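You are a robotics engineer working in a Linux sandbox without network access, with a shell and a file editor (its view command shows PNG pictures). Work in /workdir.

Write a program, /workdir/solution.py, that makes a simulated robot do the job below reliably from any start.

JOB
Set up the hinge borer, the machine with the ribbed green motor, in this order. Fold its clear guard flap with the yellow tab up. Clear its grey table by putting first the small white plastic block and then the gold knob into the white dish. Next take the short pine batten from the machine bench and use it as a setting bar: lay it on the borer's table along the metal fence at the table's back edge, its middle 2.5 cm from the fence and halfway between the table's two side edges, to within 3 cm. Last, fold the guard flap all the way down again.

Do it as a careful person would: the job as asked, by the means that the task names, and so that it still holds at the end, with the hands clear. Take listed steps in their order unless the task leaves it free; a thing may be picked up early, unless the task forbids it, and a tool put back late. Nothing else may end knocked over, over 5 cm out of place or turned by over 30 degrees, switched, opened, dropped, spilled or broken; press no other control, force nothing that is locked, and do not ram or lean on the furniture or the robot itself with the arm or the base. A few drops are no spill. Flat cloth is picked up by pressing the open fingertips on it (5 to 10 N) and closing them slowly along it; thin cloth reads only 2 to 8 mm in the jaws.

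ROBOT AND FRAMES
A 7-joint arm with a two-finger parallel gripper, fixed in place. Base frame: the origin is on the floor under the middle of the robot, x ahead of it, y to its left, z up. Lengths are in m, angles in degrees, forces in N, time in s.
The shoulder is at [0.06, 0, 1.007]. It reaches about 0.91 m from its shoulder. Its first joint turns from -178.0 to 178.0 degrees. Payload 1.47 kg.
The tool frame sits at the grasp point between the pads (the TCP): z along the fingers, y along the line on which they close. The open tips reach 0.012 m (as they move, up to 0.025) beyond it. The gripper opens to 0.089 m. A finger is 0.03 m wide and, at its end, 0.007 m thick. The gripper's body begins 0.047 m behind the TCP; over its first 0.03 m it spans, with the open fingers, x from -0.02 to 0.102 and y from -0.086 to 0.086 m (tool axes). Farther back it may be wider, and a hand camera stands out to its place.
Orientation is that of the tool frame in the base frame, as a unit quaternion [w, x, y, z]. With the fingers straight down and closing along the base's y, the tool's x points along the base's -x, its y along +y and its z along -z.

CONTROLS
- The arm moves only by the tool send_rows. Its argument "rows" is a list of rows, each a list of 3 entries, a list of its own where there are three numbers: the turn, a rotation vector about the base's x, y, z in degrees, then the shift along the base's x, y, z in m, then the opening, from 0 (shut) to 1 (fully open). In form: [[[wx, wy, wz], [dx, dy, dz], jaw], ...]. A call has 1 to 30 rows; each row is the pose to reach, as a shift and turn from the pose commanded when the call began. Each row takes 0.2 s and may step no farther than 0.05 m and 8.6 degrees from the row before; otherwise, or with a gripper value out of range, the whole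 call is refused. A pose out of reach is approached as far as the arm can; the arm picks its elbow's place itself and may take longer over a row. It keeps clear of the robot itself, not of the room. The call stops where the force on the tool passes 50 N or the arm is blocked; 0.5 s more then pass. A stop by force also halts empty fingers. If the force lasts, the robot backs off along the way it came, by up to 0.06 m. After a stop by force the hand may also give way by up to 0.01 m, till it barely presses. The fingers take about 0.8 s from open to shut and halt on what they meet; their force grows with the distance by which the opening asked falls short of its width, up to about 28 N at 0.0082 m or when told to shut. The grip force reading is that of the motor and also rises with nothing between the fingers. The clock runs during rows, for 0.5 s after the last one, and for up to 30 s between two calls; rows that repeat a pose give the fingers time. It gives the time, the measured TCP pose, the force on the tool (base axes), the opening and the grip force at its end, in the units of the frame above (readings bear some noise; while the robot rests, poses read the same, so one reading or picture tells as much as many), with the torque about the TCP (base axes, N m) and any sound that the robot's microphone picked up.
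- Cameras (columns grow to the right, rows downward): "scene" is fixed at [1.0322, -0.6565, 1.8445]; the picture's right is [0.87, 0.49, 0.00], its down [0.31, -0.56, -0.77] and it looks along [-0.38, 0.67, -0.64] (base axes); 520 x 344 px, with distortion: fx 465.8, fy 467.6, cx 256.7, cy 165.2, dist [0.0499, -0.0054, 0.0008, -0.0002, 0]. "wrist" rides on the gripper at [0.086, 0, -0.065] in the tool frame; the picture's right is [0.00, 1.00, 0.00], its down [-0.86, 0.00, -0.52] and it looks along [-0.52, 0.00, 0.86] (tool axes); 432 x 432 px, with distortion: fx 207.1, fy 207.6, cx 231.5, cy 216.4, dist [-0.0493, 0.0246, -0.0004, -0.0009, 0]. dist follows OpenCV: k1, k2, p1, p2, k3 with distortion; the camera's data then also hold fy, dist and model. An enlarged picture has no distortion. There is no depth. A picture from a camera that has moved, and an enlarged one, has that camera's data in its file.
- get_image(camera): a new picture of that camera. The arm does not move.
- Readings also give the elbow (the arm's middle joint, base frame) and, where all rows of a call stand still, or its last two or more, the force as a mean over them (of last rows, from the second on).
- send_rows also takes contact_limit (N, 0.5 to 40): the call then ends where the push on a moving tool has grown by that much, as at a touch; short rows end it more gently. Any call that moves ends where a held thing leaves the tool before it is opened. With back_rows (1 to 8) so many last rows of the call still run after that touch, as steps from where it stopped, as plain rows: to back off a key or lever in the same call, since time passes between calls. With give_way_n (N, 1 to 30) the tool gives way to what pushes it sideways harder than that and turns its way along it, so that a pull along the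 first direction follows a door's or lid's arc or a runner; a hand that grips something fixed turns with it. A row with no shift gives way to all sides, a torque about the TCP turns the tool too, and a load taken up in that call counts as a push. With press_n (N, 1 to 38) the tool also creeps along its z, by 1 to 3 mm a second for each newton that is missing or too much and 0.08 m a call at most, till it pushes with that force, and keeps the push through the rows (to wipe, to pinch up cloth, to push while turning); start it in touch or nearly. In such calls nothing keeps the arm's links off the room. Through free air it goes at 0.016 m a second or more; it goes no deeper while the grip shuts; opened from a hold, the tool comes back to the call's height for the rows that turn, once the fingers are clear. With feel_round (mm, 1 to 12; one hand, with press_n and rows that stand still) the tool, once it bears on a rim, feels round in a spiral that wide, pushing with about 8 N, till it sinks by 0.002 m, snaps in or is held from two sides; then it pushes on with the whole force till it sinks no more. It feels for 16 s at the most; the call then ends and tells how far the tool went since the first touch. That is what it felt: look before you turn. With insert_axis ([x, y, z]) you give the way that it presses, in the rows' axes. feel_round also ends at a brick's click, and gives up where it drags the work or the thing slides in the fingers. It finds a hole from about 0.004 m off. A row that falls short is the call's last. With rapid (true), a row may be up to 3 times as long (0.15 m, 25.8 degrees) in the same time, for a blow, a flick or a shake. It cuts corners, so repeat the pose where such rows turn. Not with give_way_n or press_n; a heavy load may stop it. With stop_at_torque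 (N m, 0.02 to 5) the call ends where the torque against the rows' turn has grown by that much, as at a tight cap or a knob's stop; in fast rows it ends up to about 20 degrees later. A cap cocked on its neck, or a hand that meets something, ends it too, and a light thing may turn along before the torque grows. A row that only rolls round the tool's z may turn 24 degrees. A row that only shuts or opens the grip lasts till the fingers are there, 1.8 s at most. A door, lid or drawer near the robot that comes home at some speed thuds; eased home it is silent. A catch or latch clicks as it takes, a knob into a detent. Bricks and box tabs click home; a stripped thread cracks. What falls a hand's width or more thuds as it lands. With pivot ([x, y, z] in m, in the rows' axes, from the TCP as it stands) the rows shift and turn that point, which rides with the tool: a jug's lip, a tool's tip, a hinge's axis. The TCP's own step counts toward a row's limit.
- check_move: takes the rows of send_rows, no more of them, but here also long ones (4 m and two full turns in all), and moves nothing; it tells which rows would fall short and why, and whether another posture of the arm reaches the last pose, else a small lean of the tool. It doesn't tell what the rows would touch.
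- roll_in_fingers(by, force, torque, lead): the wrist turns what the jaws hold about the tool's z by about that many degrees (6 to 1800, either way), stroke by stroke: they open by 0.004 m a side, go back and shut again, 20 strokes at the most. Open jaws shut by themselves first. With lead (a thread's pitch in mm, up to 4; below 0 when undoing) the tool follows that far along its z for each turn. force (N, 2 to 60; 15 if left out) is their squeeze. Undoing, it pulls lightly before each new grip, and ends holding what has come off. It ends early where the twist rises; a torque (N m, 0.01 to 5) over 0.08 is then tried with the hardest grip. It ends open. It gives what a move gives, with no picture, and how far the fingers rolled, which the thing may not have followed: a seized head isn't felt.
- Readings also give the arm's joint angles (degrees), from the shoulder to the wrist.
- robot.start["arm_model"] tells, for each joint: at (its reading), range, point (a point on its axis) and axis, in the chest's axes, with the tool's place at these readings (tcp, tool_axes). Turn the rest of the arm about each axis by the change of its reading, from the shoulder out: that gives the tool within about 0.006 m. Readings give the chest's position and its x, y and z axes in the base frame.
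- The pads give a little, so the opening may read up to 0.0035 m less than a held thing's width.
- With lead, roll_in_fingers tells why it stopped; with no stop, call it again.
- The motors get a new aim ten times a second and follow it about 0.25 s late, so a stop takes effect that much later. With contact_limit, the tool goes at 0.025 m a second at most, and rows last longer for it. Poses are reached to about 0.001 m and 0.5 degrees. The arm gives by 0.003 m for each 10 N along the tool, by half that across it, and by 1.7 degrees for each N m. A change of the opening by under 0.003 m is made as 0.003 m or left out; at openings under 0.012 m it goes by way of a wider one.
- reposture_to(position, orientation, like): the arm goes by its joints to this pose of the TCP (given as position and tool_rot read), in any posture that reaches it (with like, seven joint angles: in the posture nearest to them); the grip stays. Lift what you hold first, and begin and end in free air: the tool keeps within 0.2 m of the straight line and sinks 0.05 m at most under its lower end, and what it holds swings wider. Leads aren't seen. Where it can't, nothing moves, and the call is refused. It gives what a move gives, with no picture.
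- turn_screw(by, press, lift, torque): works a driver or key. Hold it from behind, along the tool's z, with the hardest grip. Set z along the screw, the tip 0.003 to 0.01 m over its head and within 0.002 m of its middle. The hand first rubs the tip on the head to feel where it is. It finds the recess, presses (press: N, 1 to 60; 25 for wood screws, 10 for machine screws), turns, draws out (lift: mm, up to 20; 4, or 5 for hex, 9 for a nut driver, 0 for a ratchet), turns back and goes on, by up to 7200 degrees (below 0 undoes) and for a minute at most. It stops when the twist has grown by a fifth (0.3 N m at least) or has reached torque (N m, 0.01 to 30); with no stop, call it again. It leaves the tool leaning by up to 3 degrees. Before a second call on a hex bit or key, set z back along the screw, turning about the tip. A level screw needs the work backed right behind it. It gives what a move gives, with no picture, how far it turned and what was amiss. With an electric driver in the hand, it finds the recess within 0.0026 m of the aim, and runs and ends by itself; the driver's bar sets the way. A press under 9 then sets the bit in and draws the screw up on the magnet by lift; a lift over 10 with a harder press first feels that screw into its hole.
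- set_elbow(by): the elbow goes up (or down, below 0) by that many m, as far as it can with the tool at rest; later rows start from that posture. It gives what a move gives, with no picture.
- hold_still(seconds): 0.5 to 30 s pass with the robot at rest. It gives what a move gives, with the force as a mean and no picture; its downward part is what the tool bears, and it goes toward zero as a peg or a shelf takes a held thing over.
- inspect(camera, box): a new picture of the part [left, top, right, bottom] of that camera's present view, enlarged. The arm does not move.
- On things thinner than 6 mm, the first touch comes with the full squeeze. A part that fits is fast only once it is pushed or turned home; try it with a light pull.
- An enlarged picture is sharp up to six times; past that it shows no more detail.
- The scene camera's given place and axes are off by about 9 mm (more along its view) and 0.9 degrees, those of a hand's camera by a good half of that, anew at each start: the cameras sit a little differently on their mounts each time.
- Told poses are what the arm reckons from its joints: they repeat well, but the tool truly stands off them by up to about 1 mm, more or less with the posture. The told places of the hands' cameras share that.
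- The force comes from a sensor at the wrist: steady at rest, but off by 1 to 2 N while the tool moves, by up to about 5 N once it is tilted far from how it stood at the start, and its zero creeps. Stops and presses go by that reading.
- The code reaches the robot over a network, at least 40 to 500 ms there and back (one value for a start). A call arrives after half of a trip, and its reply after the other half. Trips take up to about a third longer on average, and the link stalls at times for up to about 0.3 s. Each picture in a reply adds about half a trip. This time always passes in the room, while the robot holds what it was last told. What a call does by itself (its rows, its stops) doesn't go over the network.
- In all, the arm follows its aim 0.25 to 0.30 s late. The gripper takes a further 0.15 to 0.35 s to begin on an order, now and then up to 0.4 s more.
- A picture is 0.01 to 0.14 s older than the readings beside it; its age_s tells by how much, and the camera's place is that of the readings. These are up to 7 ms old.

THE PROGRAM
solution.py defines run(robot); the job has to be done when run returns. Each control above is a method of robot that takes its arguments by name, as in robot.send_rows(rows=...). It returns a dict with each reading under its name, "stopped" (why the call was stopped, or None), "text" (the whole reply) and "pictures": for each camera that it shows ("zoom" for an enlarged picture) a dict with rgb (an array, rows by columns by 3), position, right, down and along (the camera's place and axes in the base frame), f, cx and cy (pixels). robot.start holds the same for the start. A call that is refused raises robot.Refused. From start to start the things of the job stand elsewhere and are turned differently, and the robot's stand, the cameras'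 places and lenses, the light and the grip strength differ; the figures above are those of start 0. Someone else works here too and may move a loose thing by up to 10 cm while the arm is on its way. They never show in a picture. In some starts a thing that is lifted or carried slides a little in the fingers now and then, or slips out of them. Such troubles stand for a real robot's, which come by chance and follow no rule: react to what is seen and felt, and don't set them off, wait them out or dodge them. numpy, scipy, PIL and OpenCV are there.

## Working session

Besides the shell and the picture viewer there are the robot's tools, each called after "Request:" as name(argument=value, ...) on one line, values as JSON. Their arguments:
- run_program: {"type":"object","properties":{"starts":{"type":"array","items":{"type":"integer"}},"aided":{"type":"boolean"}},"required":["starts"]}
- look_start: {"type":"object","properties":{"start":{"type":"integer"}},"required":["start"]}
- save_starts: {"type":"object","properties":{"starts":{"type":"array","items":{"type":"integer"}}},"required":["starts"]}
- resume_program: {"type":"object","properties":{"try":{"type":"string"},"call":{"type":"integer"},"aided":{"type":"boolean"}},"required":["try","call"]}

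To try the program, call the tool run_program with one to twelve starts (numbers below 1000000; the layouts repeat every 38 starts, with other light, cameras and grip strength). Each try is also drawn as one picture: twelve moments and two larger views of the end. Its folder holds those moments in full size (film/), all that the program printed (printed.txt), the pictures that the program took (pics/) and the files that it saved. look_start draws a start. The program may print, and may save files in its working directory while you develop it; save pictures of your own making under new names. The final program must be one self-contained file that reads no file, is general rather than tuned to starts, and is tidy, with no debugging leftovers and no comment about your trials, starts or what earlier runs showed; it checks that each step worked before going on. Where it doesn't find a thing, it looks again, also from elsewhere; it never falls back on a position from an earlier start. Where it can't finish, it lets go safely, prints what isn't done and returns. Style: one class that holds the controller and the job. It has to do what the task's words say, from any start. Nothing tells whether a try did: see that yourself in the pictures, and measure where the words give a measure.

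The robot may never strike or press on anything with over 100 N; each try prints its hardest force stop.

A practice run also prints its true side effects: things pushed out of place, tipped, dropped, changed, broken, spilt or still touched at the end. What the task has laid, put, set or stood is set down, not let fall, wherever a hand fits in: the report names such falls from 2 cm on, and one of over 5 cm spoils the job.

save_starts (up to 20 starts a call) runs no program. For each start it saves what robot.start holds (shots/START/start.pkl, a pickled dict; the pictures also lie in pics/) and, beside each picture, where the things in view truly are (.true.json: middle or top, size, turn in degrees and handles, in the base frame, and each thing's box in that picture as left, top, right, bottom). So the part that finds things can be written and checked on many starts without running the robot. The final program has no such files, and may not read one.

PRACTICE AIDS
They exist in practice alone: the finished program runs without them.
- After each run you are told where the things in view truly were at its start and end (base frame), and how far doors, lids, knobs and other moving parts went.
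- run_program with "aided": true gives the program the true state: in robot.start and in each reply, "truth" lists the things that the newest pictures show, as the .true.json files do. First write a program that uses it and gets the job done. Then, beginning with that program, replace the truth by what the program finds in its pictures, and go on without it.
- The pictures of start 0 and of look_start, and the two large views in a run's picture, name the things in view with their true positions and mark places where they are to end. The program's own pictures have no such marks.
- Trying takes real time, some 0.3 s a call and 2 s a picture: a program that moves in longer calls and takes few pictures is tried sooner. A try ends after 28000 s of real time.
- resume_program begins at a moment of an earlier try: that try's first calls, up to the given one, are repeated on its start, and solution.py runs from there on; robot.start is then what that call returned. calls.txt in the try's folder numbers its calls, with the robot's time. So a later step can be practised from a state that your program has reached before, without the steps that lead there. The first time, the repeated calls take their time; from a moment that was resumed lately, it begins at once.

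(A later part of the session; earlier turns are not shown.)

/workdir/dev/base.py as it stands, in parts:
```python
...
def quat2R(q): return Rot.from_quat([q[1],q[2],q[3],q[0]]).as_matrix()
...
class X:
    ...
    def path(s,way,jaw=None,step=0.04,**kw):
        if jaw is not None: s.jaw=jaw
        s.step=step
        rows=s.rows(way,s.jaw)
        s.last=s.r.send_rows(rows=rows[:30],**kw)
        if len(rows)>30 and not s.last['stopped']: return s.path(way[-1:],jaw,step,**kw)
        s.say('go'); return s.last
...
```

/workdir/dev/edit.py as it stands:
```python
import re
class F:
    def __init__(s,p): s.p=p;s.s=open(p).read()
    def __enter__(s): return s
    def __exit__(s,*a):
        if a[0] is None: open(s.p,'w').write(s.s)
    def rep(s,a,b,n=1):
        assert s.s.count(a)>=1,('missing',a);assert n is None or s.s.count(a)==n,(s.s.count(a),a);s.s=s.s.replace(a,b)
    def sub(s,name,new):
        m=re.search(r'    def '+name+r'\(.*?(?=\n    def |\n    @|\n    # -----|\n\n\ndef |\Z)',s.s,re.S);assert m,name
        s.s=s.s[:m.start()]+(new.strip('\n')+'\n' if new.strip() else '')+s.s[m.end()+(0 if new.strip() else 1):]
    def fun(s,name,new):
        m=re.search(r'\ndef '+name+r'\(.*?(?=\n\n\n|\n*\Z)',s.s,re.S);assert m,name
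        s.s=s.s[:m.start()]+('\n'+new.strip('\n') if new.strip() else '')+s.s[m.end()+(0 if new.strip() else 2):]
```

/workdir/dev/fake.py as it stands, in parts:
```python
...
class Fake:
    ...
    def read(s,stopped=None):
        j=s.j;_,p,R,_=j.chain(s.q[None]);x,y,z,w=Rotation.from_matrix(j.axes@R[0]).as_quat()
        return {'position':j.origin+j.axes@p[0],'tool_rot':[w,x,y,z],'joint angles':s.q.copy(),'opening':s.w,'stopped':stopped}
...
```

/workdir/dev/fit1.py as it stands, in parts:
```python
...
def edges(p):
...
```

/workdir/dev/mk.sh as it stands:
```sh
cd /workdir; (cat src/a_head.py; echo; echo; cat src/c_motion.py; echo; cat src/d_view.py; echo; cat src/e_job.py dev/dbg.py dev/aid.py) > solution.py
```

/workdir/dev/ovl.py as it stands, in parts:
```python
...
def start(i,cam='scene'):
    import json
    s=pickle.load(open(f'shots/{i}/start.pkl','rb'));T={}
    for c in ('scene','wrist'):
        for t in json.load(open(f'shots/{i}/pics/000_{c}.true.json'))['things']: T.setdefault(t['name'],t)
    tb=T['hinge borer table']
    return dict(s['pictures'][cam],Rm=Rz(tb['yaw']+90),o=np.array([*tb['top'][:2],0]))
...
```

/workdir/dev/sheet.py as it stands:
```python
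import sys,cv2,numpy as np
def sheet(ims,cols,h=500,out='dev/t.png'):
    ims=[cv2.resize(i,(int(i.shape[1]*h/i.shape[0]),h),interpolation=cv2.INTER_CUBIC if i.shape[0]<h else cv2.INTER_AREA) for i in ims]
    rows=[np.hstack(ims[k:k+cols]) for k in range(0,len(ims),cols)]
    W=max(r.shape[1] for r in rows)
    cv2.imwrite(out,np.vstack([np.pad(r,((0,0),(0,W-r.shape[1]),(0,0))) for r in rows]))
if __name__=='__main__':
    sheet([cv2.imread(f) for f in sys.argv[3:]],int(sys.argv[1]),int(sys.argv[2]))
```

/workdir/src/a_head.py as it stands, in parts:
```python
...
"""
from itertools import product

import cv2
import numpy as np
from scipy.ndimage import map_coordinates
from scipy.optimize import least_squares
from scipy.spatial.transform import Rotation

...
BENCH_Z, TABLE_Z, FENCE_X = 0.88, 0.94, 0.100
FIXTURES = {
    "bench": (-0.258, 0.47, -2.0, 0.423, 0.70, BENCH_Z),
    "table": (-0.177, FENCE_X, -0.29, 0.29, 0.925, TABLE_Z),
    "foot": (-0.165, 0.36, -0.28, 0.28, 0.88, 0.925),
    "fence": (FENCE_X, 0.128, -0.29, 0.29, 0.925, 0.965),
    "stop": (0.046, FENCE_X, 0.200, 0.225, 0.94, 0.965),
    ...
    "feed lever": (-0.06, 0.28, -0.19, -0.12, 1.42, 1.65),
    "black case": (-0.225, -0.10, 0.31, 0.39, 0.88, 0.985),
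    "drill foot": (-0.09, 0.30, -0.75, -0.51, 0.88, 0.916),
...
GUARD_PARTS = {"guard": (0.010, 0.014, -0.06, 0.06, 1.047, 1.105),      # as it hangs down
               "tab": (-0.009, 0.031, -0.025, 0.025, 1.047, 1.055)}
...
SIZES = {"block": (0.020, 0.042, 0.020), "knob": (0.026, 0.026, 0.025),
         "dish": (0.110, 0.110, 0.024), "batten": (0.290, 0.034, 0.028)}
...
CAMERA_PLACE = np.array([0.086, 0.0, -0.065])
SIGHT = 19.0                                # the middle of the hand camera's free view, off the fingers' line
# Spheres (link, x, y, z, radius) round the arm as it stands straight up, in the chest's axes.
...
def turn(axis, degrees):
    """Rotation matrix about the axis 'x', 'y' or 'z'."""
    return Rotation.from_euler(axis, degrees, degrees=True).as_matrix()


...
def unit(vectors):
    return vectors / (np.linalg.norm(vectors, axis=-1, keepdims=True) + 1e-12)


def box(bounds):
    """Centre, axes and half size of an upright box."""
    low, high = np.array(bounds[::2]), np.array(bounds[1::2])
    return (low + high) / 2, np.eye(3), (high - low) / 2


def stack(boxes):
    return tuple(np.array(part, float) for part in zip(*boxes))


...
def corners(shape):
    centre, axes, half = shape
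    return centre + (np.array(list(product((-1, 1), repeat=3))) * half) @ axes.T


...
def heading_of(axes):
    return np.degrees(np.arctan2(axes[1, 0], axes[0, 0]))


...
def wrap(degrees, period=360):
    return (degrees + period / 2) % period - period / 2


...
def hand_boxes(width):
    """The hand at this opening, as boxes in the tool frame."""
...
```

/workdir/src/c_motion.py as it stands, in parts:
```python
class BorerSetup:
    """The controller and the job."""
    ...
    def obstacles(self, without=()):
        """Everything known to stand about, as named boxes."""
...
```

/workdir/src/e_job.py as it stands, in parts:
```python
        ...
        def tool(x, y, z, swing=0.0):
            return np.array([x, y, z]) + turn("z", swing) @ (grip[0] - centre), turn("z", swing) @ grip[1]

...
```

View /workdir/dev/t.png

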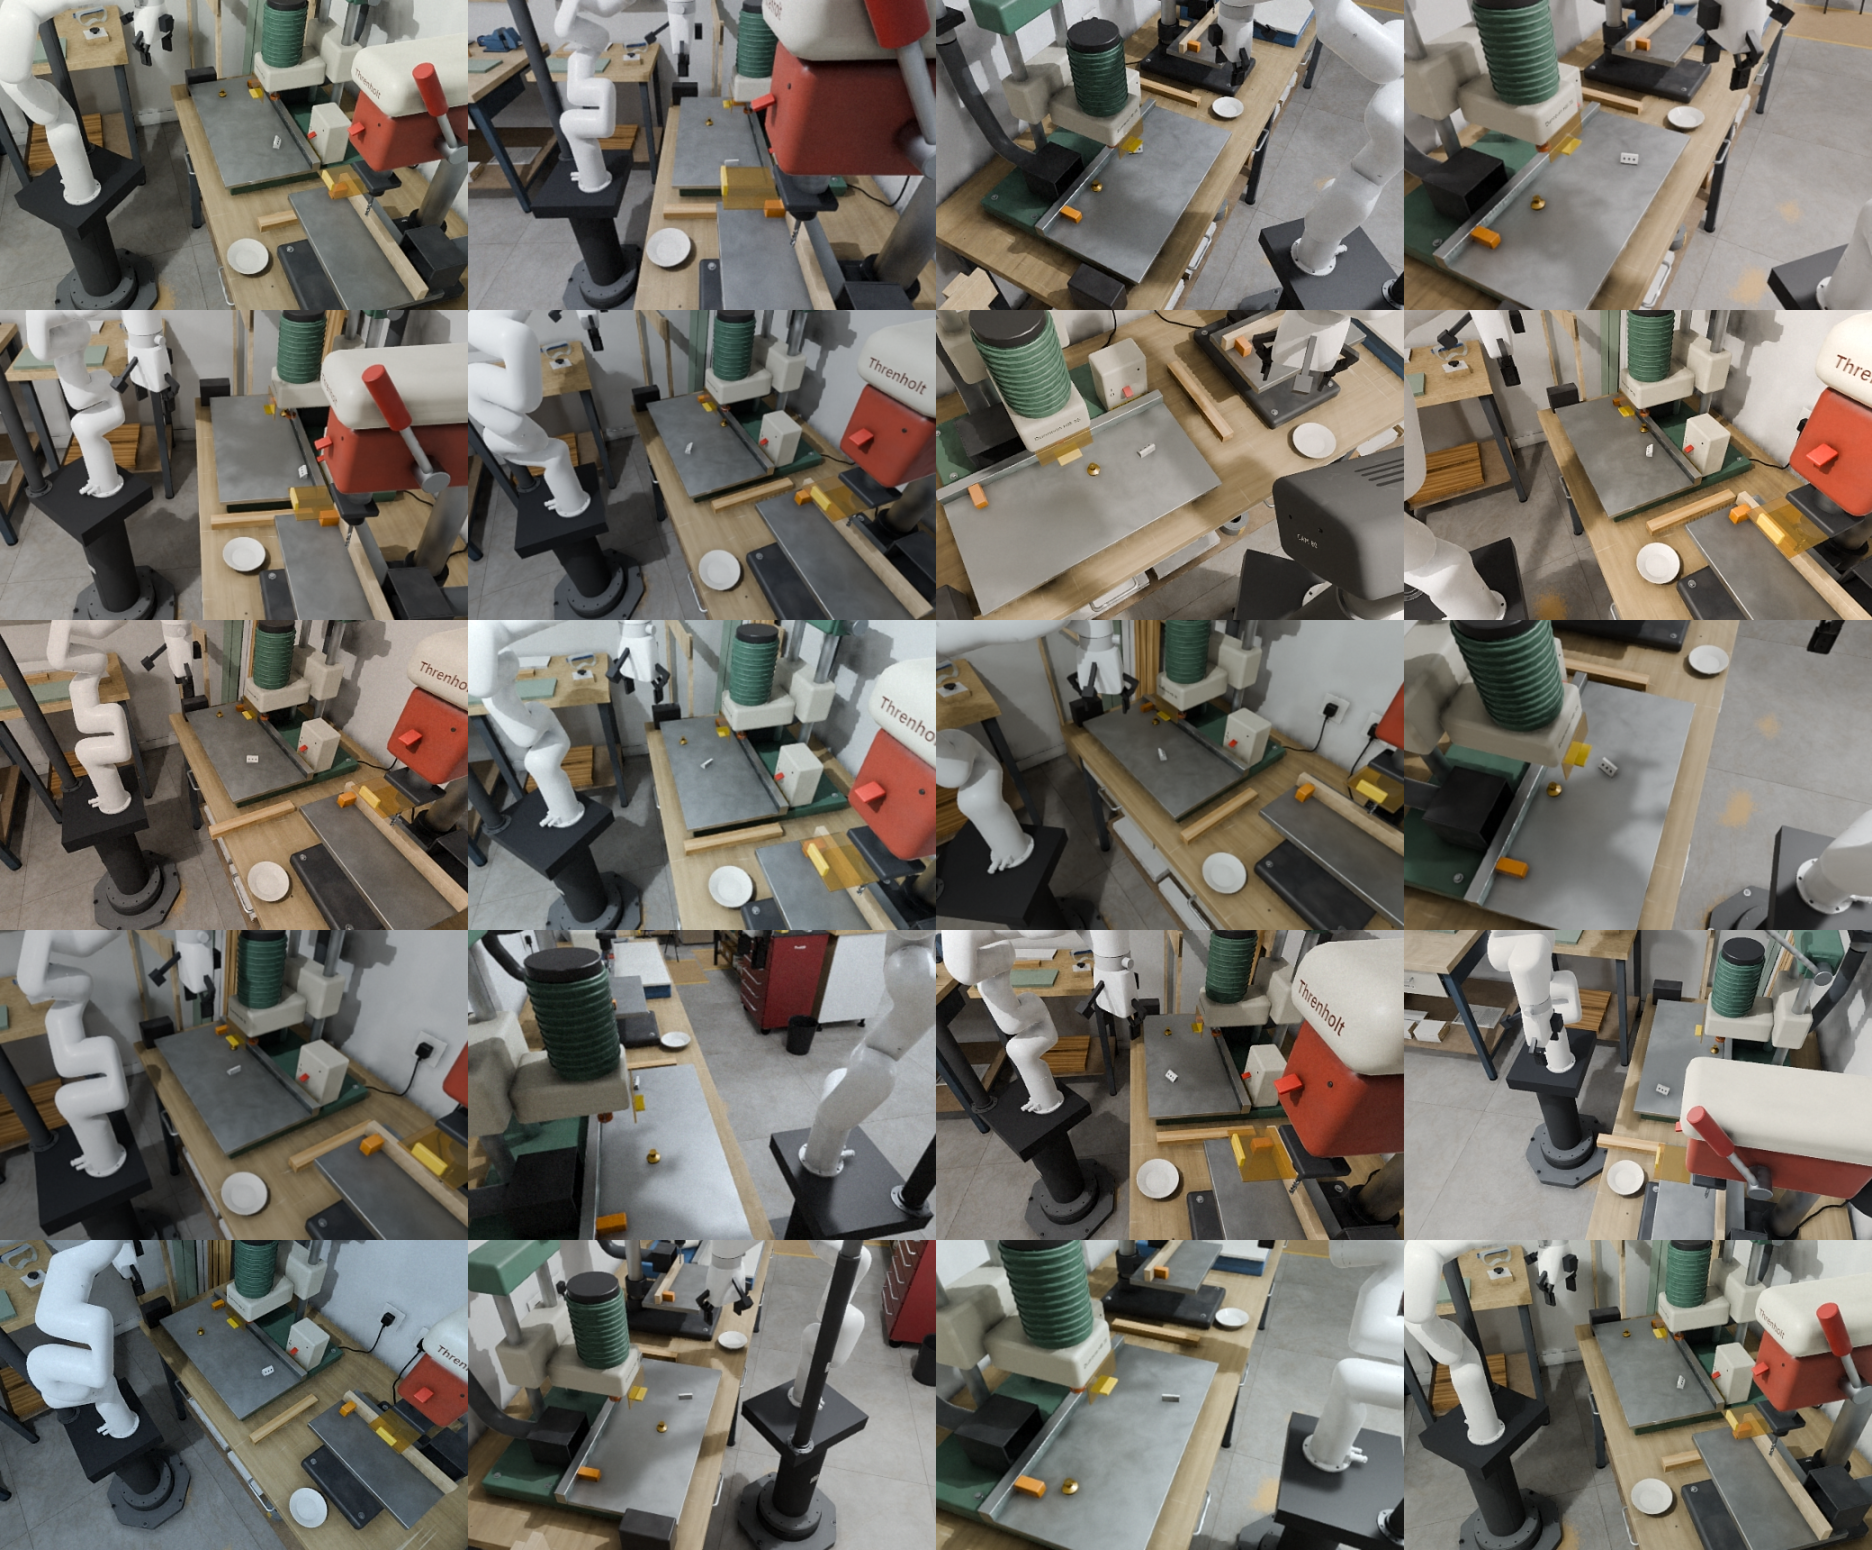

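```bash
cd /workdir; cat > dev/t.py <<'EOF'
from base import *
import glob
rows=[]
S=[pickle.load(open(f'shots/{i}/start.pkl','rb')) for i in range(38)]
items=[(s,s['pictures']['wrist']) for s in S]+[(L[1]['reading'],L[1]) for L in (pickle.load(open(f,'rb')) for f in glob.glob('runs/012*/log.pkl'))]
for s,P in items:
    R=quat2R(s['tool_rot']);rows.append([*((np.array(P['position'])-s['position'])@R),*(np.array(P['along'])@R),P['f'],P['fy'],P['cx'],P['cy'],*P['dist'],*P['rgb'].shape[:2]])
rows=np.array(rows);print(rows.min(0));print(rows.max(0));print(P.keys(),P['model'])
print({(s['pictures']['scene']['rgb'].shape,s['pictures']['scene']['model']) for s in S})
EOF
python3 dev/t.py
```

```text
[  0.086   -0.0004  -0.065   -0.5197  -0.0031   0.8544 207.1    207.6    231.5    216.4     -0.0493   0.0246  -0.0004  -0.0009   0.     432.     432.    ]
[  0.0897   0.0003  -0.0624  -0.5157   0.003    0.8568 207.1    207.6    231.5    216.4     -0.0493   0.0246  -0.0004  -0.0009   0.     432.     432.    ]
dict_keys(['position', 'right', 'down', 'along', 'f', 'cx', 'cy', 'fy', 'dist', 'model', 'age_s', 'rgb', 'cam', 'n', 'truth', 'reading', 'guard', 'held', 'o', 'Rm', 'mount', 'things', 'alltruth', 'width']) radial
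{((344, 520, 3), 'radial')}
```

```bash
cd /workdir; cat > src/b_see.py <<'EOF'
def edges_of(vertices, spacing):
    """Samples along the edges of a convex body: rows of a point and its two faces' normals."""
    hull, rows = ConvexHull(vertices), []
    for facet, (ends, others) in enumerate(zip(hull.simplices, hull.neighbors)):
        for k, other in enumerate(others):
            one, two = hull.equations[[facet, other], :3]
            if facet < other and one @ two < 0.999:
                start, end = hull.points[np.delete(ends, k)]
                count = max(1, round(np.linalg.norm(end - start) / spacing))
                rows += [(start + (end - start) * (i + 0.5) / count, one, two) for i in range(count)]
    return np.array(rows)


def lathe(profile, sides):
    """The corners of a round body, from its (radius, height) profile."""
    return np.array([turn("z", 360 * k / sides) @ (radius, 0, height) for radius, height in profile for k in range(sides)])


def read_picture(picture):
    """A picture as a view without distortion, in the channels lightness, warmth and greenness."""
    lens = np.array([[picture["f"], 0, picture["cx"]], [0, picture.get("fy", picture["f"]), picture["cy"]], [0, 0, 1]])
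    rgb = cv2.GaussianBlur(np.asarray(picture["rgb"], np.float32), (0, 0), 0.6)
    maps = cv2.initUndistortRectifyMap(lens, np.array(picture.get("dist", [0.0] * 5)), None, lens, rgb.shape[1::-1], cv2.CV_32FC1)
    rgb = cv2.remap(rgb, *maps, cv2.INTER_CUBIC, borderMode=cv2.BORDER_REPLICATE)
    image = np.log(np.maximum(rgb, 0) + 12) @ np.float32([[1 / 3, 1, -0.5], [1 / 3, 0, 1], [1 / 3, -1, -0.5]])
    tints, white = image[::4, ::4, 1:][rgb[::4, ::4].mean(2) > 60], np.zeros(2)
    for radius in (0.25, 0.15, 0.1, 0.1):
        near = np.linalg.norm(tints - white, axis=1) < radius
        white = np.median(tints[near], axis=0) if near.any() else white
    image[..., 1:] -= white
    axes = Rotation.from_matrix(np.transpose([picture["right"], picture["down"], picture["along"]])).as_matrix()
    return SimpleNamespace(image=image, focal=lens.diagonal()[:2], middle=lens[:2, 2], size=np.array(rgb.shape[1::-1]),
                           told=(np.array(picture["position"]), axes))


def project(view, points):
    """Pixels and depths of points."""
    local = (points - view.eye) @ view.axes
    return local[..., :2] / np.maximum(local[..., 2:], 1e-3) * view.focal + view.middle, local[..., 2]


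def colours_at(view, pixels):
    flat = np.resize(np.float32(pixels), (pixels.size // 2000 + 1, 1000, 2))
    found = cv2.remap(view.image, flat, None, cv2.INTER_LINEAR, borderMode=cv2.BORDER_REPLICATE)
    return found.reshape(-1, 3)[:pixels.size // 2].reshape(*pixels.shape[:-1], 3)


def depth_map(view, boxes):
    """How far each fourth pixel sees before it meets one of the stacked boxes."""
    centres, axes, halves = boxes
    pixels = np.stack(np.meshgrid(*(np.arange(1.5, side, 4) for side in view.size)), -1)
    rays = np.float32(np.dstack([(pixels - view.middle) / view.focal, np.ones(pixels.shape[:2])]) @ view.axes.T)
    depths = np.full(pixels.shape[:2], 9.0, np.float32)
    for centre, turned, half in zip(centres, axes, halves):
        pace = 1 / (np.tensordot(turned.T, rays, (1, 2)) + 1e-12)
        middle, span = ((centre - view.eye) @ turned)[:, None, None] * pace, half[:, None, None] * np.abs(pace)
        enter, leave = (middle - span).max(0), (middle + span).min(0)
        depths = np.where((enter < leave) & (enter > 0) & (enter < depths), enter, depths)
    return np.float32(depths)


def in_sight(view, pixels, depths):
    """Which projected points lie in the picture with nothing known before them."""
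    cells = np.clip(pixels / 4, 0, np.array(view.depths.shape[::-1]) - 1).astype(int)
    return (((pixels > 3) & (pixels < view.size - 4)).all(-1) & (depths > 0.02)
            & (depths < view.depths[cells[..., 1], cells[..., 0]]))


def contour(view, edges, places, axes, creases=False):
    """A body's outline in a view, for each of its poses.

    Gives, sample by sample: which pose, the point, its pixel, the way out of the body
    in the picture, and whether it is in sight.
    """
    points, one, two = edges.transpose(1, 0, 2)
    eyes = np.einsum("ni,nij->nj", view.eye - places, axes)
    facing = [eyes @ normals.T > (points * normals).sum(1) for normals in (one, two)]
    pose, sample = np.nonzero(facing[0] | facing[1] if creases else facing[0] ^ facing[1])
    outward = np.cross(np.cross(one, two)[sample], points[sample] - eyes[pose])
    outward *= np.sign((outward * (one + two)[sample]).sum(1, keepdims=True))
    spots, outward = (axes[pose] @ np.stack([points[sample], outward], 2)).transpose(2, 0, 1)
    spots = spots + places[pose]
    pixels, depths = project(view, spots)
    return pose, spots, pixels, unit(outward @ view.axes[:, :2]), in_sight(view, pixels, depths)
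EOF
cat > dev/pc.py <<'EOF'
"""offline perception harness"""
import sys,json,pickle,time,glob,numpy as np
src=''.join(open(f'src/{n}.py').read()+'\n\n' for n in ('a_head','b_see','c_motion','d_view','e_job'))
open('/tmp/sol_pc.py','w').write(src)
exec(compile(src,'/tmp/sol_pc.py','exec'))
from sheet import sheet
np.set_printoptions(precision=2,suppress=True,linewidth=200)
FULL=dict(block='corner block',knob='door knob',dish='trinket dish',batten='pine batten')
class R:
    def __init__(s,start): s.start=start
S0=pickle.load(open('shots/0/start.pkl','rb'))
def job(): return BorerSetup(R(S0))
def shot(i):
    s=pickle.load(open(f'shots/{i}/start.pkl','rb'));T={}
    for c in ('scene','wrist'):
        for t in json.load(open(f'shots/{i}/pics/000_{c}.true.json'))['things']: T.setdefault(t['name'],t)
    return s,T
def frame(T):
    tb=T['hinge borer table'];return np.array([*tb['top'][:2],0.]),turn('z',tb['yaw']+90)
def runs(pat='runs/01[12]*'): return sorted(glob.glob(pat+'/log.pkl'))
def load(f): return pickle.load(open(f,'rb'))
def frame_err(j,o,Rm): return np.r_[((j.origin-o)@Rm)[:2]*1e3,wrap(heading_of(j.axes)-heading_of(Rm))]
def rgb(view):
    M=np.linalg.inv(np.float32([[1 / 3, 1, -0.5], [1 / 3, 0, 1], [1 / 3, -1, -0.5]]))
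    return np.clip(np.exp(view.image@M)-12,0,255).astype(np.uint8)[:,:,::-1].copy()
def dots(im,px,sc,col,r=1):
    for u in px: cv2.circle(im,tuple(np.round(((u+.5)*sc-.5)*16).clip(-1e5,1e5).astype(int).tolist()),int(r*16),col,-1,cv2.LINE_AA,4)
EOF
cat > dev/e8.py <<'EOF'
from edit import F
with F('src/a_head.py') as f:
    f.rep("from itertools import product\n","from itertools import product\nfrom types import SimpleNamespace\n")
    f.rep("from scipy.ndimage import map_coordinates\n","")
    f.rep("from scipy.spatial.transform","from scipy.spatial import ConvexHull\nfrom scipy.spatial.transform")
    f.rep('(-0.225, -0.10, 0.31, 0.39, 0.88, 0.985)','(-0.225, -0.04, 0.29, 0.41, 0.88, 0.976)')
EOF
python3 dev/e8.py
cat > dev/t.py <<'EOF'
from pc import *
# colours at known places
P=dict(table=[(x,y,.94) for x in(-.15,-.05) for y in(-.25,0,.25)],bench=[(-.235,y,.88) for y in(-.7,-.3,0,.25)],motor=[(.08,0,z) for z in(1.23,1.28,1.33)],stop=[(.07,.212,.96)],tab=[(0,0,1.053)],switch=[(.131,-.205,1.004)],dt=[(0,-.6,1.047),(0,-.7,1.047)])
out={k:[] for k in P}
for i in range(38):
    s,T=shot(i);o,Rm=frame(T)
    for c in('scene','wrist'):
        v=read_picture(s['pictures'][c]);v.eye=(v.told[0]-o)@Rm;v.axes=Rm.T@v.told[1]
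        for k,p in P.items():
            px,d=project(v,np.array(p));ok=((px>3)&(px<v.size-4)).all(1)&(d>0)&((px[:,1]<250)|(c=='scene'))
            out[k]+=list(colours_at(v,px)[ok])
for k,v in out.items(): print(k,len(v),*np.percentile(v,[10,25,50,75,90],axis=0).T)
EOF
python3 dev/t.py
```

```text
table 373 [4.62 4.79 4.94 5.07 5.17] [-0.05 -0.04 -0.03  0.    0.04] [-0.    0.    0.    0.01  0.01]
bench 228 [4.51 4.85 5.03 5.15 5.25] [0.1  0.19 0.26 0.33 0.42] [0.01 0.02 0.03 0.05 0.07]
motor 114 [3.7  4.07 4.38 4.56 4.72] [-0.22 -0.19 -0.16 -0.12 -0.02] [-0.01  0.17  0.2   0.22  0.23]
stop 40 [4.05 4.29 4.52 4.88 5.04] [0.04 0.25 1.02 1.68 1.96] [0.01 0.02 0.16 0.39 0.53]
tab 40 [4.18 4.5  4.84 4.93 5.08] [0.04 0.42 0.89 1.39 2.14] [0.02 0.11 0.29 0.53 0.88]
switch 39 [4.29 4.52 4.81 5.19 5.33] [0.   0.05 0.19 0.78 1.1 ] [-0.35 -0.23 -0.01  0.02  0.07]
dt 65 [4.48 4.63 4.81 4.97 5.06] [-0.04 -0.03 -0.01  0.03  0.08] [-0.    0.    0.    0.01  0.02]
```

```bash
cd /workdir; cat > dev/t.py <<'EOF'
from pc import *
ims=[]
for s,ks in ((38,(2,5,6)),(50,(2,5,6)),(41,(2,6,7))):
    L=load(f'runs/012_start{s}/log.pkl')
    for k in ks:
        v=read_picture(L[k]);ims+=[rgb(v),cv2.applyColorMap(np.clip((v.image[...,1]+.2)/1.2*255,0,255).astype(np.uint8),cv2.COLORMAP_TURBO)]
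sheet(ims,6,320)
EOF
python3 dev/t.py
```

```text
(no output)
```

View /workdir/dev/t.png

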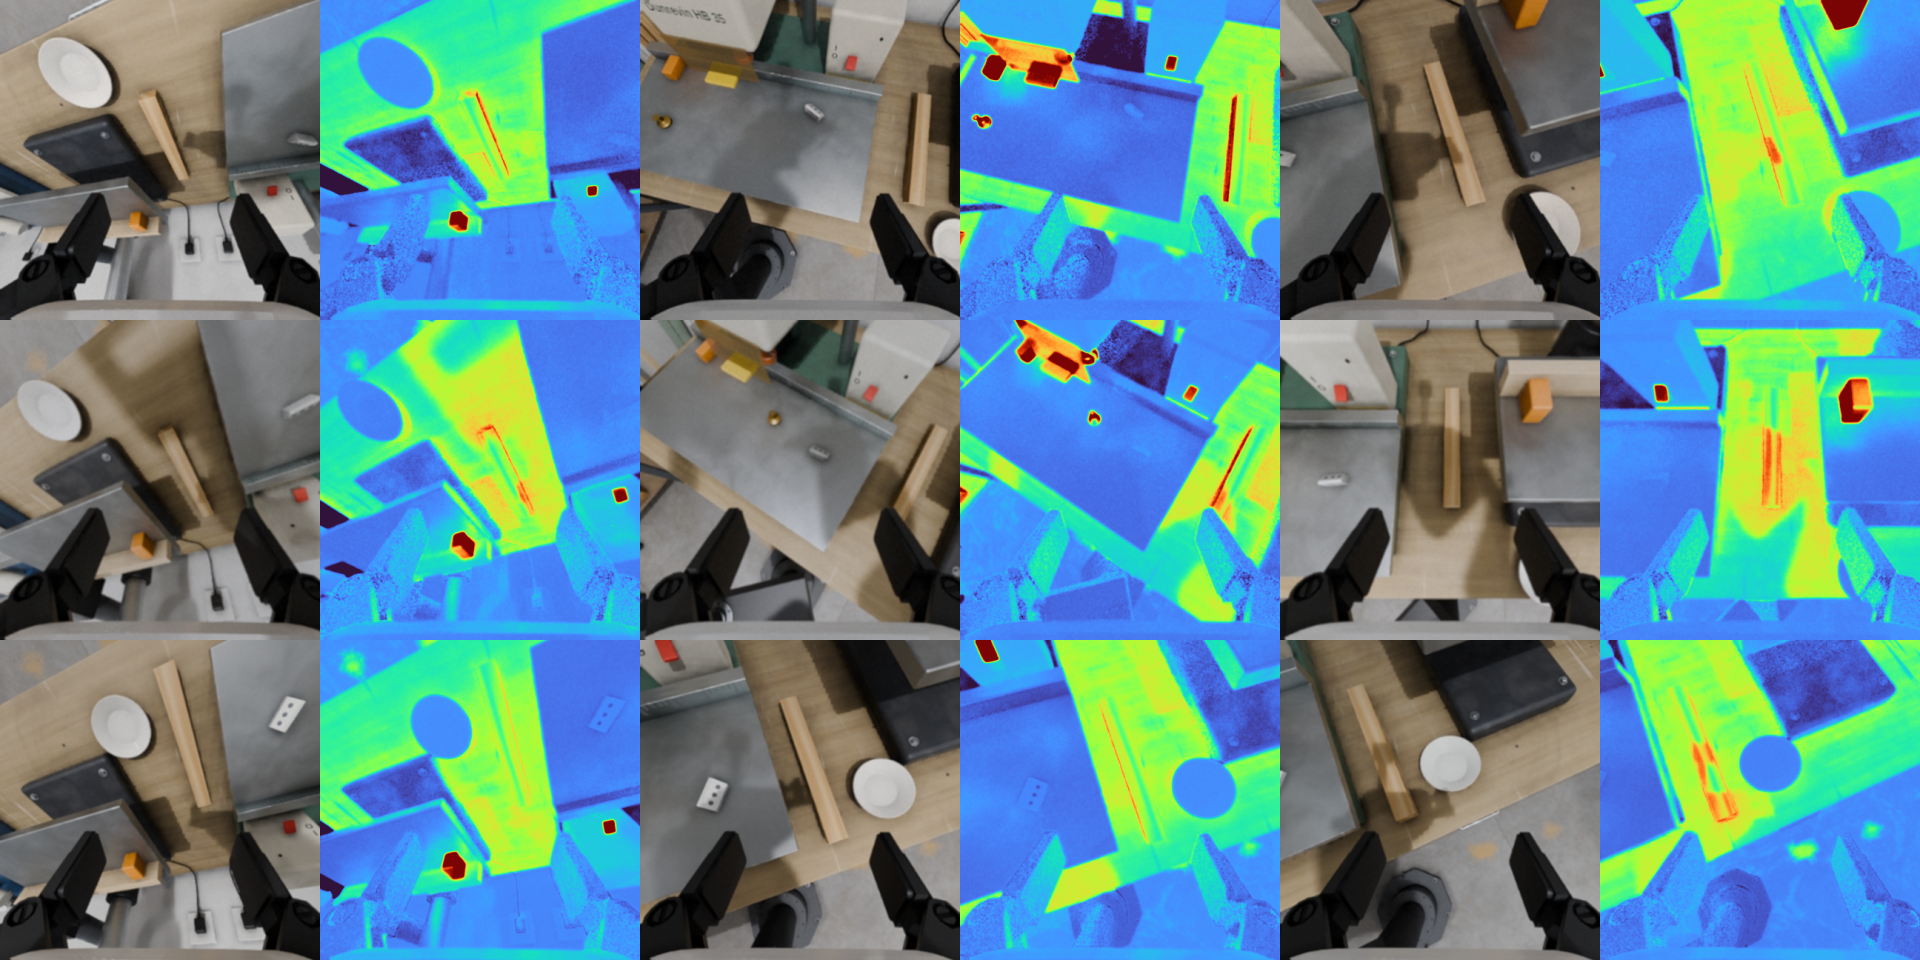

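```bash
cd /workdir; cat >> src/b_see.py <<'EOF'


def climb(score, start, steps, rounds):
    """The best point near a start, by ever finer grids; also gives its score."""
    grid = np.array(sorted(product((0, -1, 1, -2, 2), repeat=len(start)), key=np.linalg.norm))
    for shrink in 0.5 ** np.arange(rounds):
        trials = start + grid * steps * shrink
        scores = score(trials)
        start = trials[np.argmax(scores)]
    return start, scores.max()


def colour_fit(colours, kind):
    """From -1 to 1: how well colours suit a kind of surface."""
    _, warmth, greenness = np.moveaxis(colours, -1, 0)
    lead = {"pine": np.minimum(warmth - 0.13, 0.9 - warmth), "grey": np.minimum(0.13 - warmth, 0.11 - greenness),
            "green": np.minimum(greenness - 0.10, 0.05 - warmth)}[kind]
    return np.clip(lead / 0.07, -1, 1)


# Points by which the borer is first told from its surroundings: (colour, weight, points).
LANDMARKS = [("grey", 1.0, list(product(np.linspace(-0.165, 0.07, 5), np.linspace(-0.275, 0.275, 8), [TABLE_Z]))),
             ("pine", 1.0, list(product((-0.245, -0.215), np.linspace(-0.8, 0.4, 13), [BENCH_Z]))),
             ("pine", 1.0, list(product(np.linspace(-0.15, 0.2, 6), (-0.33, -0.40), [BENCH_Z]))),
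             ("grey", 0.5, list(product((-0.29, -0.35), np.linspace(-0.8, 0.4, 10), [BENCH_Z]))),
             ("grey", 0.7, list(product((-0.04, 0.03), (-0.55, -0.65, -0.75), [1.047]))),
             ("green", 1.5, list(product((0.05, 0.11), (-0.03, 0.03), (1.23, 1.28, 1.33))))]
# Sharp edges by which the borer's place and the hand camera's mounting are then measured.
BORER_EDGES = np.vstack([edges_of(corners(box(bounds)), spacing) for bounds, spacing in (
    ((-0.177, 0.128, -0.29, 0.29, 0.925, TABLE_Z), 0.012), ((FENCE_X, 0.128, -0.29, 0.29, TABLE_Z, 0.965), 0.02),
    ((-0.258, 0.47, -0.9, 0.423, 0.84, BENCH_Z), 0.03), (FIXTURES["stop"], 0.008), (GUARD_PARTS["tab"], 0.008))])
EOF
cat > src/d_view.py.new <<'EOF'
    # ---------------------------------------------------------------- seeing

    def view_of(self, picture, on_hand=True):
        """Read a picture, and note where the hand and its load stand in it."""
        view = read_picture(picture)
        view.on_hand = on_hand
        shapes = hand_boxes(self.reading["opening"])
        if self.held:
            shapes.append((*self.held[1:], np.array(SIZES[self.held[0]]) / 2))
        (place, tool), (centres, turns, halves) = self.pose, stack(shapes)
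        view.hand = (self.origin + (place + centres @ tool.T) @ self.axes.T, self.axes @ tool @ turns, halves + 0.002)
        return view

    def set_camera(self, view):
        """Put a view's camera into the borer's frame."""
        (place, axes), error = view.told, self.mount * view.on_hand
        view.eye = (place + axes @ error[3:] - self.origin) @ self.axes
        view.axes = self.axes.T @ axes @ Rotation.from_rotvec(error[:3]).as_matrix()

    def settle(self, view, fixtures=True):
        """Place a view, and work out which parts of it the hand and the fixtures cover."""
        self.set_camera(view)
        centres, turns, halves = view.hand
        hand = depth_map(view, ((centres - self.origin) @ self.axes, self.axes.T @ turns, halves)) < 5
        view.depths = np.where(cv2.dilate(np.uint8(hand), np.ones((5, 5))), 0.0, 9.0)
        if fixtures:
            solids = stack(self.obstacles((*SIZES, "bench", "columns", "drill quill", "feed lever", "wall", "side wall")).values())
            view.depths = np.minimum(view.depths, cv2.erode(depth_map(view, solids), np.ones((3, 3))) * 1.06 + 0.02)
        return view

    def snap(self):
        return self.settle(self.view_of(self.robot.get_image(camera="wrist")["pictures"]["wrist"]))

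    def locate_borer(self, views):
        """Find the borer roughly, by the colours of its table, its motor and the bench; give how well they fit."""
        self.origin, self.axes = np.zeros(3), np.eye(3)
        for view in views:
            self.settle(view, fixtures=False)

        def score(trials):
            turned, total = turn("z", trials[:, 2:]), np.zeros(len(trials))
            for view, (kind, weight, points) in product(views, LANDMARKS):
                local = np.array(points) + np.c_[-trials[:, :2], np.zeros(len(trials))][:, None]
                pixels, depths = project(view, local @ turned.transpose(0, 2, 1))
                total += weight * (colour_fit(colours_at(view, pixels), kind) * in_sight(view, pixels, depths)).sum(1)
            return total

        stands = np.array(list(product(np.arange(-0.95, -0.38, 0.025), np.arange(-0.7, 0.6, 0.025), range(-90, 91, 5))))
        scores = np.concatenate([score(part) for part in np.array_split(stands, 20)])
        (x, y, heading), best = max((climb(score, stand, (0.015, 0.015, 2.0), 3) for stand in stands[np.argsort(-scores)[:10]]),
                                    key=lambda result: result[1])
        self.axes = turn("z", heading)
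        self.origin = -self.axes @ (x, y, 0.0)
        return best

    def find_edges(self, view, reach, by_colour):
        """Where the borer's edges show in a view: their points, pixels and normals, and how many were looked for."""
        _, spots, pixels, normals, seen = contour(view, BORER_EDGES, np.zeros((1, 3)), np.eye(3)[None], not by_colour)
        spots, pixels, normals = spots[seen], pixels[seen], normals[seen]
        steps = np.arange(-reach - 1, reach + 1.01, 0.25)
        lines = pixels[:, None] + steps[:, None] * normals[:, None]
        colours = np.mean([colours_at(view, lines + aside * normals[:, None, ::-1] * (1, -1)) for aside in (-2, 0, 2)], 0)
        jumps = np.linalg.norm((colours[:, 8:] - colours[:, :-8]) * ((0, 1, 0) if by_colour else (1, 1, 1)), axis=2)
        peaks = np.argmax(np.minimum(jumps, 0.3 + jumps / 10) * (1 - 0.3 * (steps[4:-4] / reach) ** 2), 1)
        good = (jumps[np.arange(len(peaks)), peaks] > 0.07) & (peaks > 0) & (peaks < jumps.shape[1] - 1)
        return spots[good], (pixels + steps[peaks + 4, None] * normals)[good], normals[good], len(spots)

    def measure_borer(self, views):
        """Fit the borer's place and the camera's mounting to the edges; give the share of them that fit."""
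        def apply(values):
            self.origin, self.axes, self.mount = np.append(values[:2], 0.0), turn("z", np.degrees(values[2])), values[3:]
            for view in views:
                self.set_camera(view)

        def misses(values):
            apply(values)
            return np.concatenate([((project(view, spots)[0] - pixels) * normals).sum(1)
                                   for view, (spots, pixels, normals, _) in zip(views, found)])

        values = np.array([*self.origin[:2], np.radians(heading_of(self.axes)), *self.mount])
        for reach, by_colour in ((28, True), (14, True), (7, True), (4, False), (3, False), (2, False)):
            found = [self.find_edges(self.settle(view), reach, by_colour) for view in views]
            values = least_squares(lambda trial: np.append(misses(trial), trial[3:] / MOUNT_PLAY * reach / 4), values,
                                   loss="cauchy", f_scale=reach / 4, x_scale=0.001).x
        return (np.abs(misses(values)) < 1).sum() / max(100, sum(edges[3] for edges in found))

EOF
cat src/d_view.py.new > src/d_view2.py; cat src/d_view.py >> src/d_view2.py; mv src/d_view2.py src/d_view.py; rm src/d_view.py.new
sed -i 's/^SIGHT = 19.0 /MOUNT_PLAY = np.array([0.01] * 3 + [0.005] * 3)   # how far the hand camera may be turned and shifted\nSIGHT = 19.0 /' src/a_head.py
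cat > dev/t1.py <<'EOF'
from pc import *
def one(i):
    s,T=shot(i);j=BorerSetup(R(s));t=time.time()
    V=[j.view_of(s['pictures'][c],c=='wrist') for c in('scene','wrist')]
    b=j.locate_borer(V);return i,frame_err(j,*frame(T)),round(b),round(time.time()-t,1)
if __name__=='__main__':
    from multiprocessing import Pool
    with Pool(2) as p:
        for r in p.imap(one,range(38)): print(*r)
EOF
export OMP_NUM_THREADS=1 OPENBLAS_NUM_THREADS=1; python3 dev/t1.py | paste - - -
```

```text
0 [ 3.52 21.14 -0.5 ] 139 1.2	1 [ 7.83 -2.65 -1.  ] 131 1.2	2 [12.24  3.7  -0.5 ] 126 1.2
3 [  9.25 -12.5    0.  ] 134 1.2	4 [29.15  6.34  0.  ] 134 1.2	5 [ 6.52 -8.39 -0.5 ] 140 1.2
6 [17.49  1.34  0.  ] 128 1.2	7 [ 9.75 34.13  2.  ] 121 1.2	8 [24.49 41.25  0.  ] 128 1.2
9 [-2.   -7.52  1.  ] 129 1.2	10 [ 8.02 -0.45 -0.5 ] 141 1.2	11 [30.04  2.66 -0.5 ] 129 1.3
12 [5.66 2.61 1.5 ] 116 1.2	13 [17.78 -9.42 -1.5 ] 132 1.3	14 [20.43 -3.18  0.5 ] 142 1.3
15 [ 11.53 -27.55  -0.5 ] 118 1.2	16 [19.31 -2.27 -2.  ] 150 1.3	17 [25.63  3.31  0.5 ] 124 1.2
18 [  0.74 -11.25   0.  ] 135 1.2	19 [27.64 -7.95 -1.5 ] 102 1.2	20 [ 6.99 12.5   0.  ] 128 1.3
21 [  6.71 -11.95  -1.  ] 143 1.3	22 [14.55 -3.23  0.5 ] 137 1.3	23 [-2.53  0.47  1.  ] 116 1.2
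24 [ 13.1  -12.66  -1.5 ] 134 1.3	25 [ 9.13  4.96 -0.5 ] 138 1.3	26 [21.99 -3.9  -0.5 ] 138 1.3
27 [29.54 35.81 -2.5 ] 117 1.3	28 [ 5.81 29.88  1.5 ] 127 1.3	29 [5.46 0.   1.  ] 148 1.2
30 [14.08 -0.52 -0.5 ] 131 1.3	31 [ 11.75 -17.5    0.  ] 135 1.3	32 [ 5.39  6.24 -0.5 ] 147 1.3
33 [10.16  0.11 -1.  ] 137 1.3	34 [33.11  1.75 -1.5 ] 115 1.2	35 [20.17  3.19 -0.5 ] 109 1.3
36 [20.99 -0.31 -1.5 ] 147 1.3	37 [23.09  7.35 -0.5 ] 142 1.3	
```

```bash
cd /workdir; python3 - <<'EOF'
import sys;sys.path.insert(0,'dev')
from edit import F
with F('src/b_see.py') as f:
    f.rep('''             ("pine", 1.0, list(product((-0.245, -0.215), np.linspace(-0.8, 0.4, 13), [BENCH_Z]))),
             ("pine", 1.0, list(product(np.linspace(-0.15, 0.2, 6), (-0.33, -0.40), [BENCH_Z]))),
             ("grey", 0.5, list(product((-0.29, -0.35), np.linspace(-0.8, 0.4, 10), [BENCH_Z]))),
''','''             ("pine", 1.0, list(product([-0.245], np.linspace(-0.8, 0.4, 13), [BENCH_Z]))),
             ("pine", 1.0, list(product([-0.192], np.linspace(-0.28, 0.28, 8), [TABLE_Z]))),
             ("pine", 1.0, list(product(np.linspace(-0.15, 0.09, 5), (-0.305, 0.305), [TABLE_Z]))),
             ("pine", 1.0, list(product(np.linspace(-0.15, 0.2, 6), (-0.36, -0.42), [BENCH_Z]))),
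             ("grey", 0.7, list(product((-0.275, -0.33), np.linspace(-0.8, 0.4, 10), [BENCH_Z]))),
''')
EOF
cat > dev/t2.py <<'EOF'
from pc import *
def views(j,Ps):
    V=[]
    for P in Ps:
        j.reading=P['reading'];j.held=P['held'];o,a=j.origin,j.axes;V.append(j.view_of(P,P['cam']=='wrist'))
    return V
def one(f):
    L=load(f);out=[f.split('/')[1]];Ps=[P for P in L if P['n']>0 and P['cam']=='wrist']
    rng=np.random.default_rng(1)
    for k in range(3):
        j=job();o,Rm=L[0]['o'],L[0]['Rm'];d=rng.choice([-1,1],3)*(k>0);j.origin=o+Rm@(d[0]*.03,d[1]*.035,0);j.axes=Rm@turn('z',d[2]*2.5)
        t=time.time();q=j.measure_borer(views(j,Ps[:4]))
        out+=[frame_err(j,o,Rm),round(q,2)]
        if k==0: m=j.mount.copy();keep=(j.origin,j.axes,m)
    return out+[np.degrees(m[:3]),m[3:]*1e3,round(time.time()-t,1)],keep
if __name__=='__main__':
    from multiprocessing import Pool
    C={}
    with Pool(2) as p:
        for f,(r,keep) in zip(runs(),p.imap(one,runs())): print(*r);C[f]=keep
    pickle.dump(C,open('dev/calib.pkl','wb'))
EOF
export OMP_NUM_THREADS=1 OPENBLAS_NUM_THREADS=1; python3 dev/t1.py | paste - - - -; python3 dev/t2.py
```

```text
0 [3.74 4.5  0.  ] 148 1.3	1 [-4.68 -3.62 -1.5 ] 158 1.3	2 [12.23  2.45 -0.5 ] 132 1.3	3 [ -9.5  -11.25   0.  ] 142 1.3
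4 [ 6.36 15.13  1.  ] 148 1.2	5 [  3.25 -12.5    0.  ] 140 1.3	6 [  3.74 -12.41   0.  ] 142 1.2	7 [14.7  35.56  2.  ] 126 1.3
8 [ 6.98 -5.91 -1.  ] 107 1.3	9 [-3.32 -7.48  0.5 ] 138 1.3	10 [ 4.18 10.42  0.5 ] 158 1.3	11 [ 7.91 -7.32  1.5 ] 130 1.3
12 [-5.62  3.57  1.5 ] 131 1.2	13 [ 0.41 -9.48  0.5 ] 141 1.3	14 [-0.75 -2.5   0.  ] 148 1.3	15 [  7.74 -20.03  -1.  ] 132 1.2
16 [ 7.53 -8.29  0.5 ] 155 1.2	17 [30.03 -6.01  1.  ] 130 1.2	18 [ 0.74 -8.75  0.  ] 125 1.2	19 [ 12.07 -18.06   0.5 ] 105 1.2
20 [14.39 14.27  0.5 ] 134 1.2	21 [8.95 0.2  0.  ] 154 1.2	22 [12.09 -7.    0.5 ] 144 1.2	23 [-12.53  -1.69   0.5 ] 124 1.2
24 [ 4.5  -8.75  0.  ] 144 1.1	25 [-4.25 -2.5   0.  ] 164 1.2	26 [ 7.39 -1.17  2.  ] 126 1.2	27 [-0.08  4.58  0.5 ] 115 1.3
28 [ 3.42 12.71  0.5 ] 125 1.2	29 [-15.5 -12.5   0. ] 154 1.3	30 [  9.67 -17.21  -1.  ] 121 1.2	31 [  7.91 -12.95  -0.5 ] 146 1.3
32 [ 6.65  7.48 -0.5 ] 159 1.2	33 [  6.15 -14.82  -1.  ] 149 1.3	34 [13.64 33.18  0.5 ] 123 1.2	35 [ 0.5 -0.   0. ] 111 1.3
36 [11.42 -3.79 -0.5 ] 157 1.2	37 [20.5  -8.75  0.  ] 153 1.3		
011_start10 [-1.13 -0.67 -0.1 ] 0.78 [-1.13 -0.68 -0.1 ] 0.78 [ 1.24 -1.12  3.04] 0.57 [ 0.36 -0.52  0.09] [  2.69   2.75 -11.08] 0.3
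011_start13 [-1.75 -0.35 -0.09] 0.79 [-1.74 -0.31 -0.08] 0.8 [-1.74 -0.34 -0.09] 0.79 [ 0.18 -0.2  -0.43] [-2.33  5.64 -4.04] 0.3
011_start22 [0.28 0.73 0.03] 0.76 [  9.25 -18.21  -1.25] 0.53 [0.27 0.75 0.03] 0.76 [ 0.38  0.17 -0.6 ] [-1.69 -1.18 -0.58] 0.3
011_start29 [-2.72  0.86 -0.01] 0.81 [  9.07 -20.74  -1.31] 0.46 [-2.72  0.87 -0.01] 0.81 [ 0.92 -0.65  0.22] [ 4.25 12.52 -8.45] 0.3
011_start4 [-2.57  0.47  0.11] 0.78 [ 11.84 -22.28  -0.11] 0.5 [7.47 5.15 0.98] 0.42 [ 0.11 -0.11 -0.2 ] [-0.71 -2.32 -1.33] 0.3
011_start5 [-0.3   1.13 -0.1 ] 0.74 [ 14.41 -37.59   0.5 ] 0.48 [-0.27  1.13 -0.09] 0.74 [-0.34  0.14  0.09] [-2.43 -4.59  2.95] 0.3
011_start8 [ 0.19 -0.25 -0.25] 0.75 [ 0.27 -0.29 -0.25] 0.75 [ 0.26 -0.25 -0.25] 0.75 [-0.09 -0.21  0.3 ] [-3.35 -2.01 -5.7 ] 0.3
011_start9 [-0.48  1.01 -0.  ] 0.81 [-0.49  1.   -0.  ] 0.82 [-0.51  1.01  0.01] 0.81 [-0.31  0.7  -0.14] [ 6.16  7.32 -5.33] 0.3
012_start38 [-0.79 -0.1  -0.04] 0.82 [ 12.79 -33.12   0.2 ] 0.48 [-0.77 -0.09 -0.04] 0.82 [ 0.43 -0.19 -0.37] [ 1.91  2.02 -1.78] 0.3
012_start39 [-0.66  0.74 -0.06] 0.76 [ 11.99 -28.71   1.68] 0.5 [-0.66  0.77 -0.06] 0.76 [ 0.45 -0.3  -0.25] [-0.96  1.99  4.98] 0.3
012_start40 [-0.08 -0.02 -0.1 ] 0.78 [ 11.29 -18.75   1.4 ] 0.43 [-0.07 -0.02 -0.1 ] 0.78 [-0.41 -0.3  -0.12] [ 0.92  5.11 12.87] 0.3
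012_start41 [-0.81  0.68 -0.03] 0.8 [ 12.65 -11.36  -1.56] 0.49 [-0.82  0.69 -0.03] 0.8 [-0.14  0.02 -0.36] [2.76 3.09 2.92] 0.3
012_start44 [-1.14  0.49 -0.25] 0.76 [ 14.01 -22.8   -1.31] 0.51 [-1.12  0.51 -0.26] 0.76 [-0.77  0.6   0.24] [ 0.71  1.8  -1.22] 0.3
012_start45 [ 1.19  0.21 -0.05] 0.72 [  6.39 -19.16  -1.05] 0.46 [ 1.2   0.21 -0.04] 0.72 [-0.15  0.44  0.32] [ 2.98 -2.41  6.5 ] 0.3
012_start49 [-2.29 -0.49 -0.1 ] 0.81 [ -0.16 -11.41   0.77] 0.52 [-1.3  -0.64 -0.18] 0.73 [ 0.61  0.23 -0.66] [-2.99  3.95 -9.87] 0.3
012_start50 [-1.12  0.54 -0.11] 0.77 [ 14.13 -20.71  -0.16] 0.47 [ 9.5   4.94 -0.06] 0.65 [-0.24 -0.15  0.07] [-0.03  4.8   3.78] 0.3
012_start53 [-1.18  0.79 -0.02] 0.8 [ 12.09 -29.31  -0.28] 0.51 [-1.18  0.82 -0.02] 0.81 [ 0.12 -0.35 -0.17] [-4.72 -0.06 -7.52] 0.3
012_start54 [-1.68  0.44  0.05] 0.78 [ 9.21 -7.35 -0.21] 0.55 [-1.66  0.44  0.04] 0.78 [-0.23  0.36  0.14] [-1.    4.81 -8.09] 0.3
012_start55 [-0.53  0.39 -0.17] 0.81 [ 15.01 -22.77  -1.88] 0.44 [-0.54  0.38 -0.16] 0.81 [-0.21 -0.46  0.23] [-2.93  2.42  3.29] 0.3
012_start56 [-1.1   0.3  -0.01] 0.79 [-1.08  0.29 -0.01] 0.8 [-1.09  0.29 -0.01] 0.8 [ 0.19 -0.05 -0.26] [-3.81  0.03 -1.91] 0.3
```

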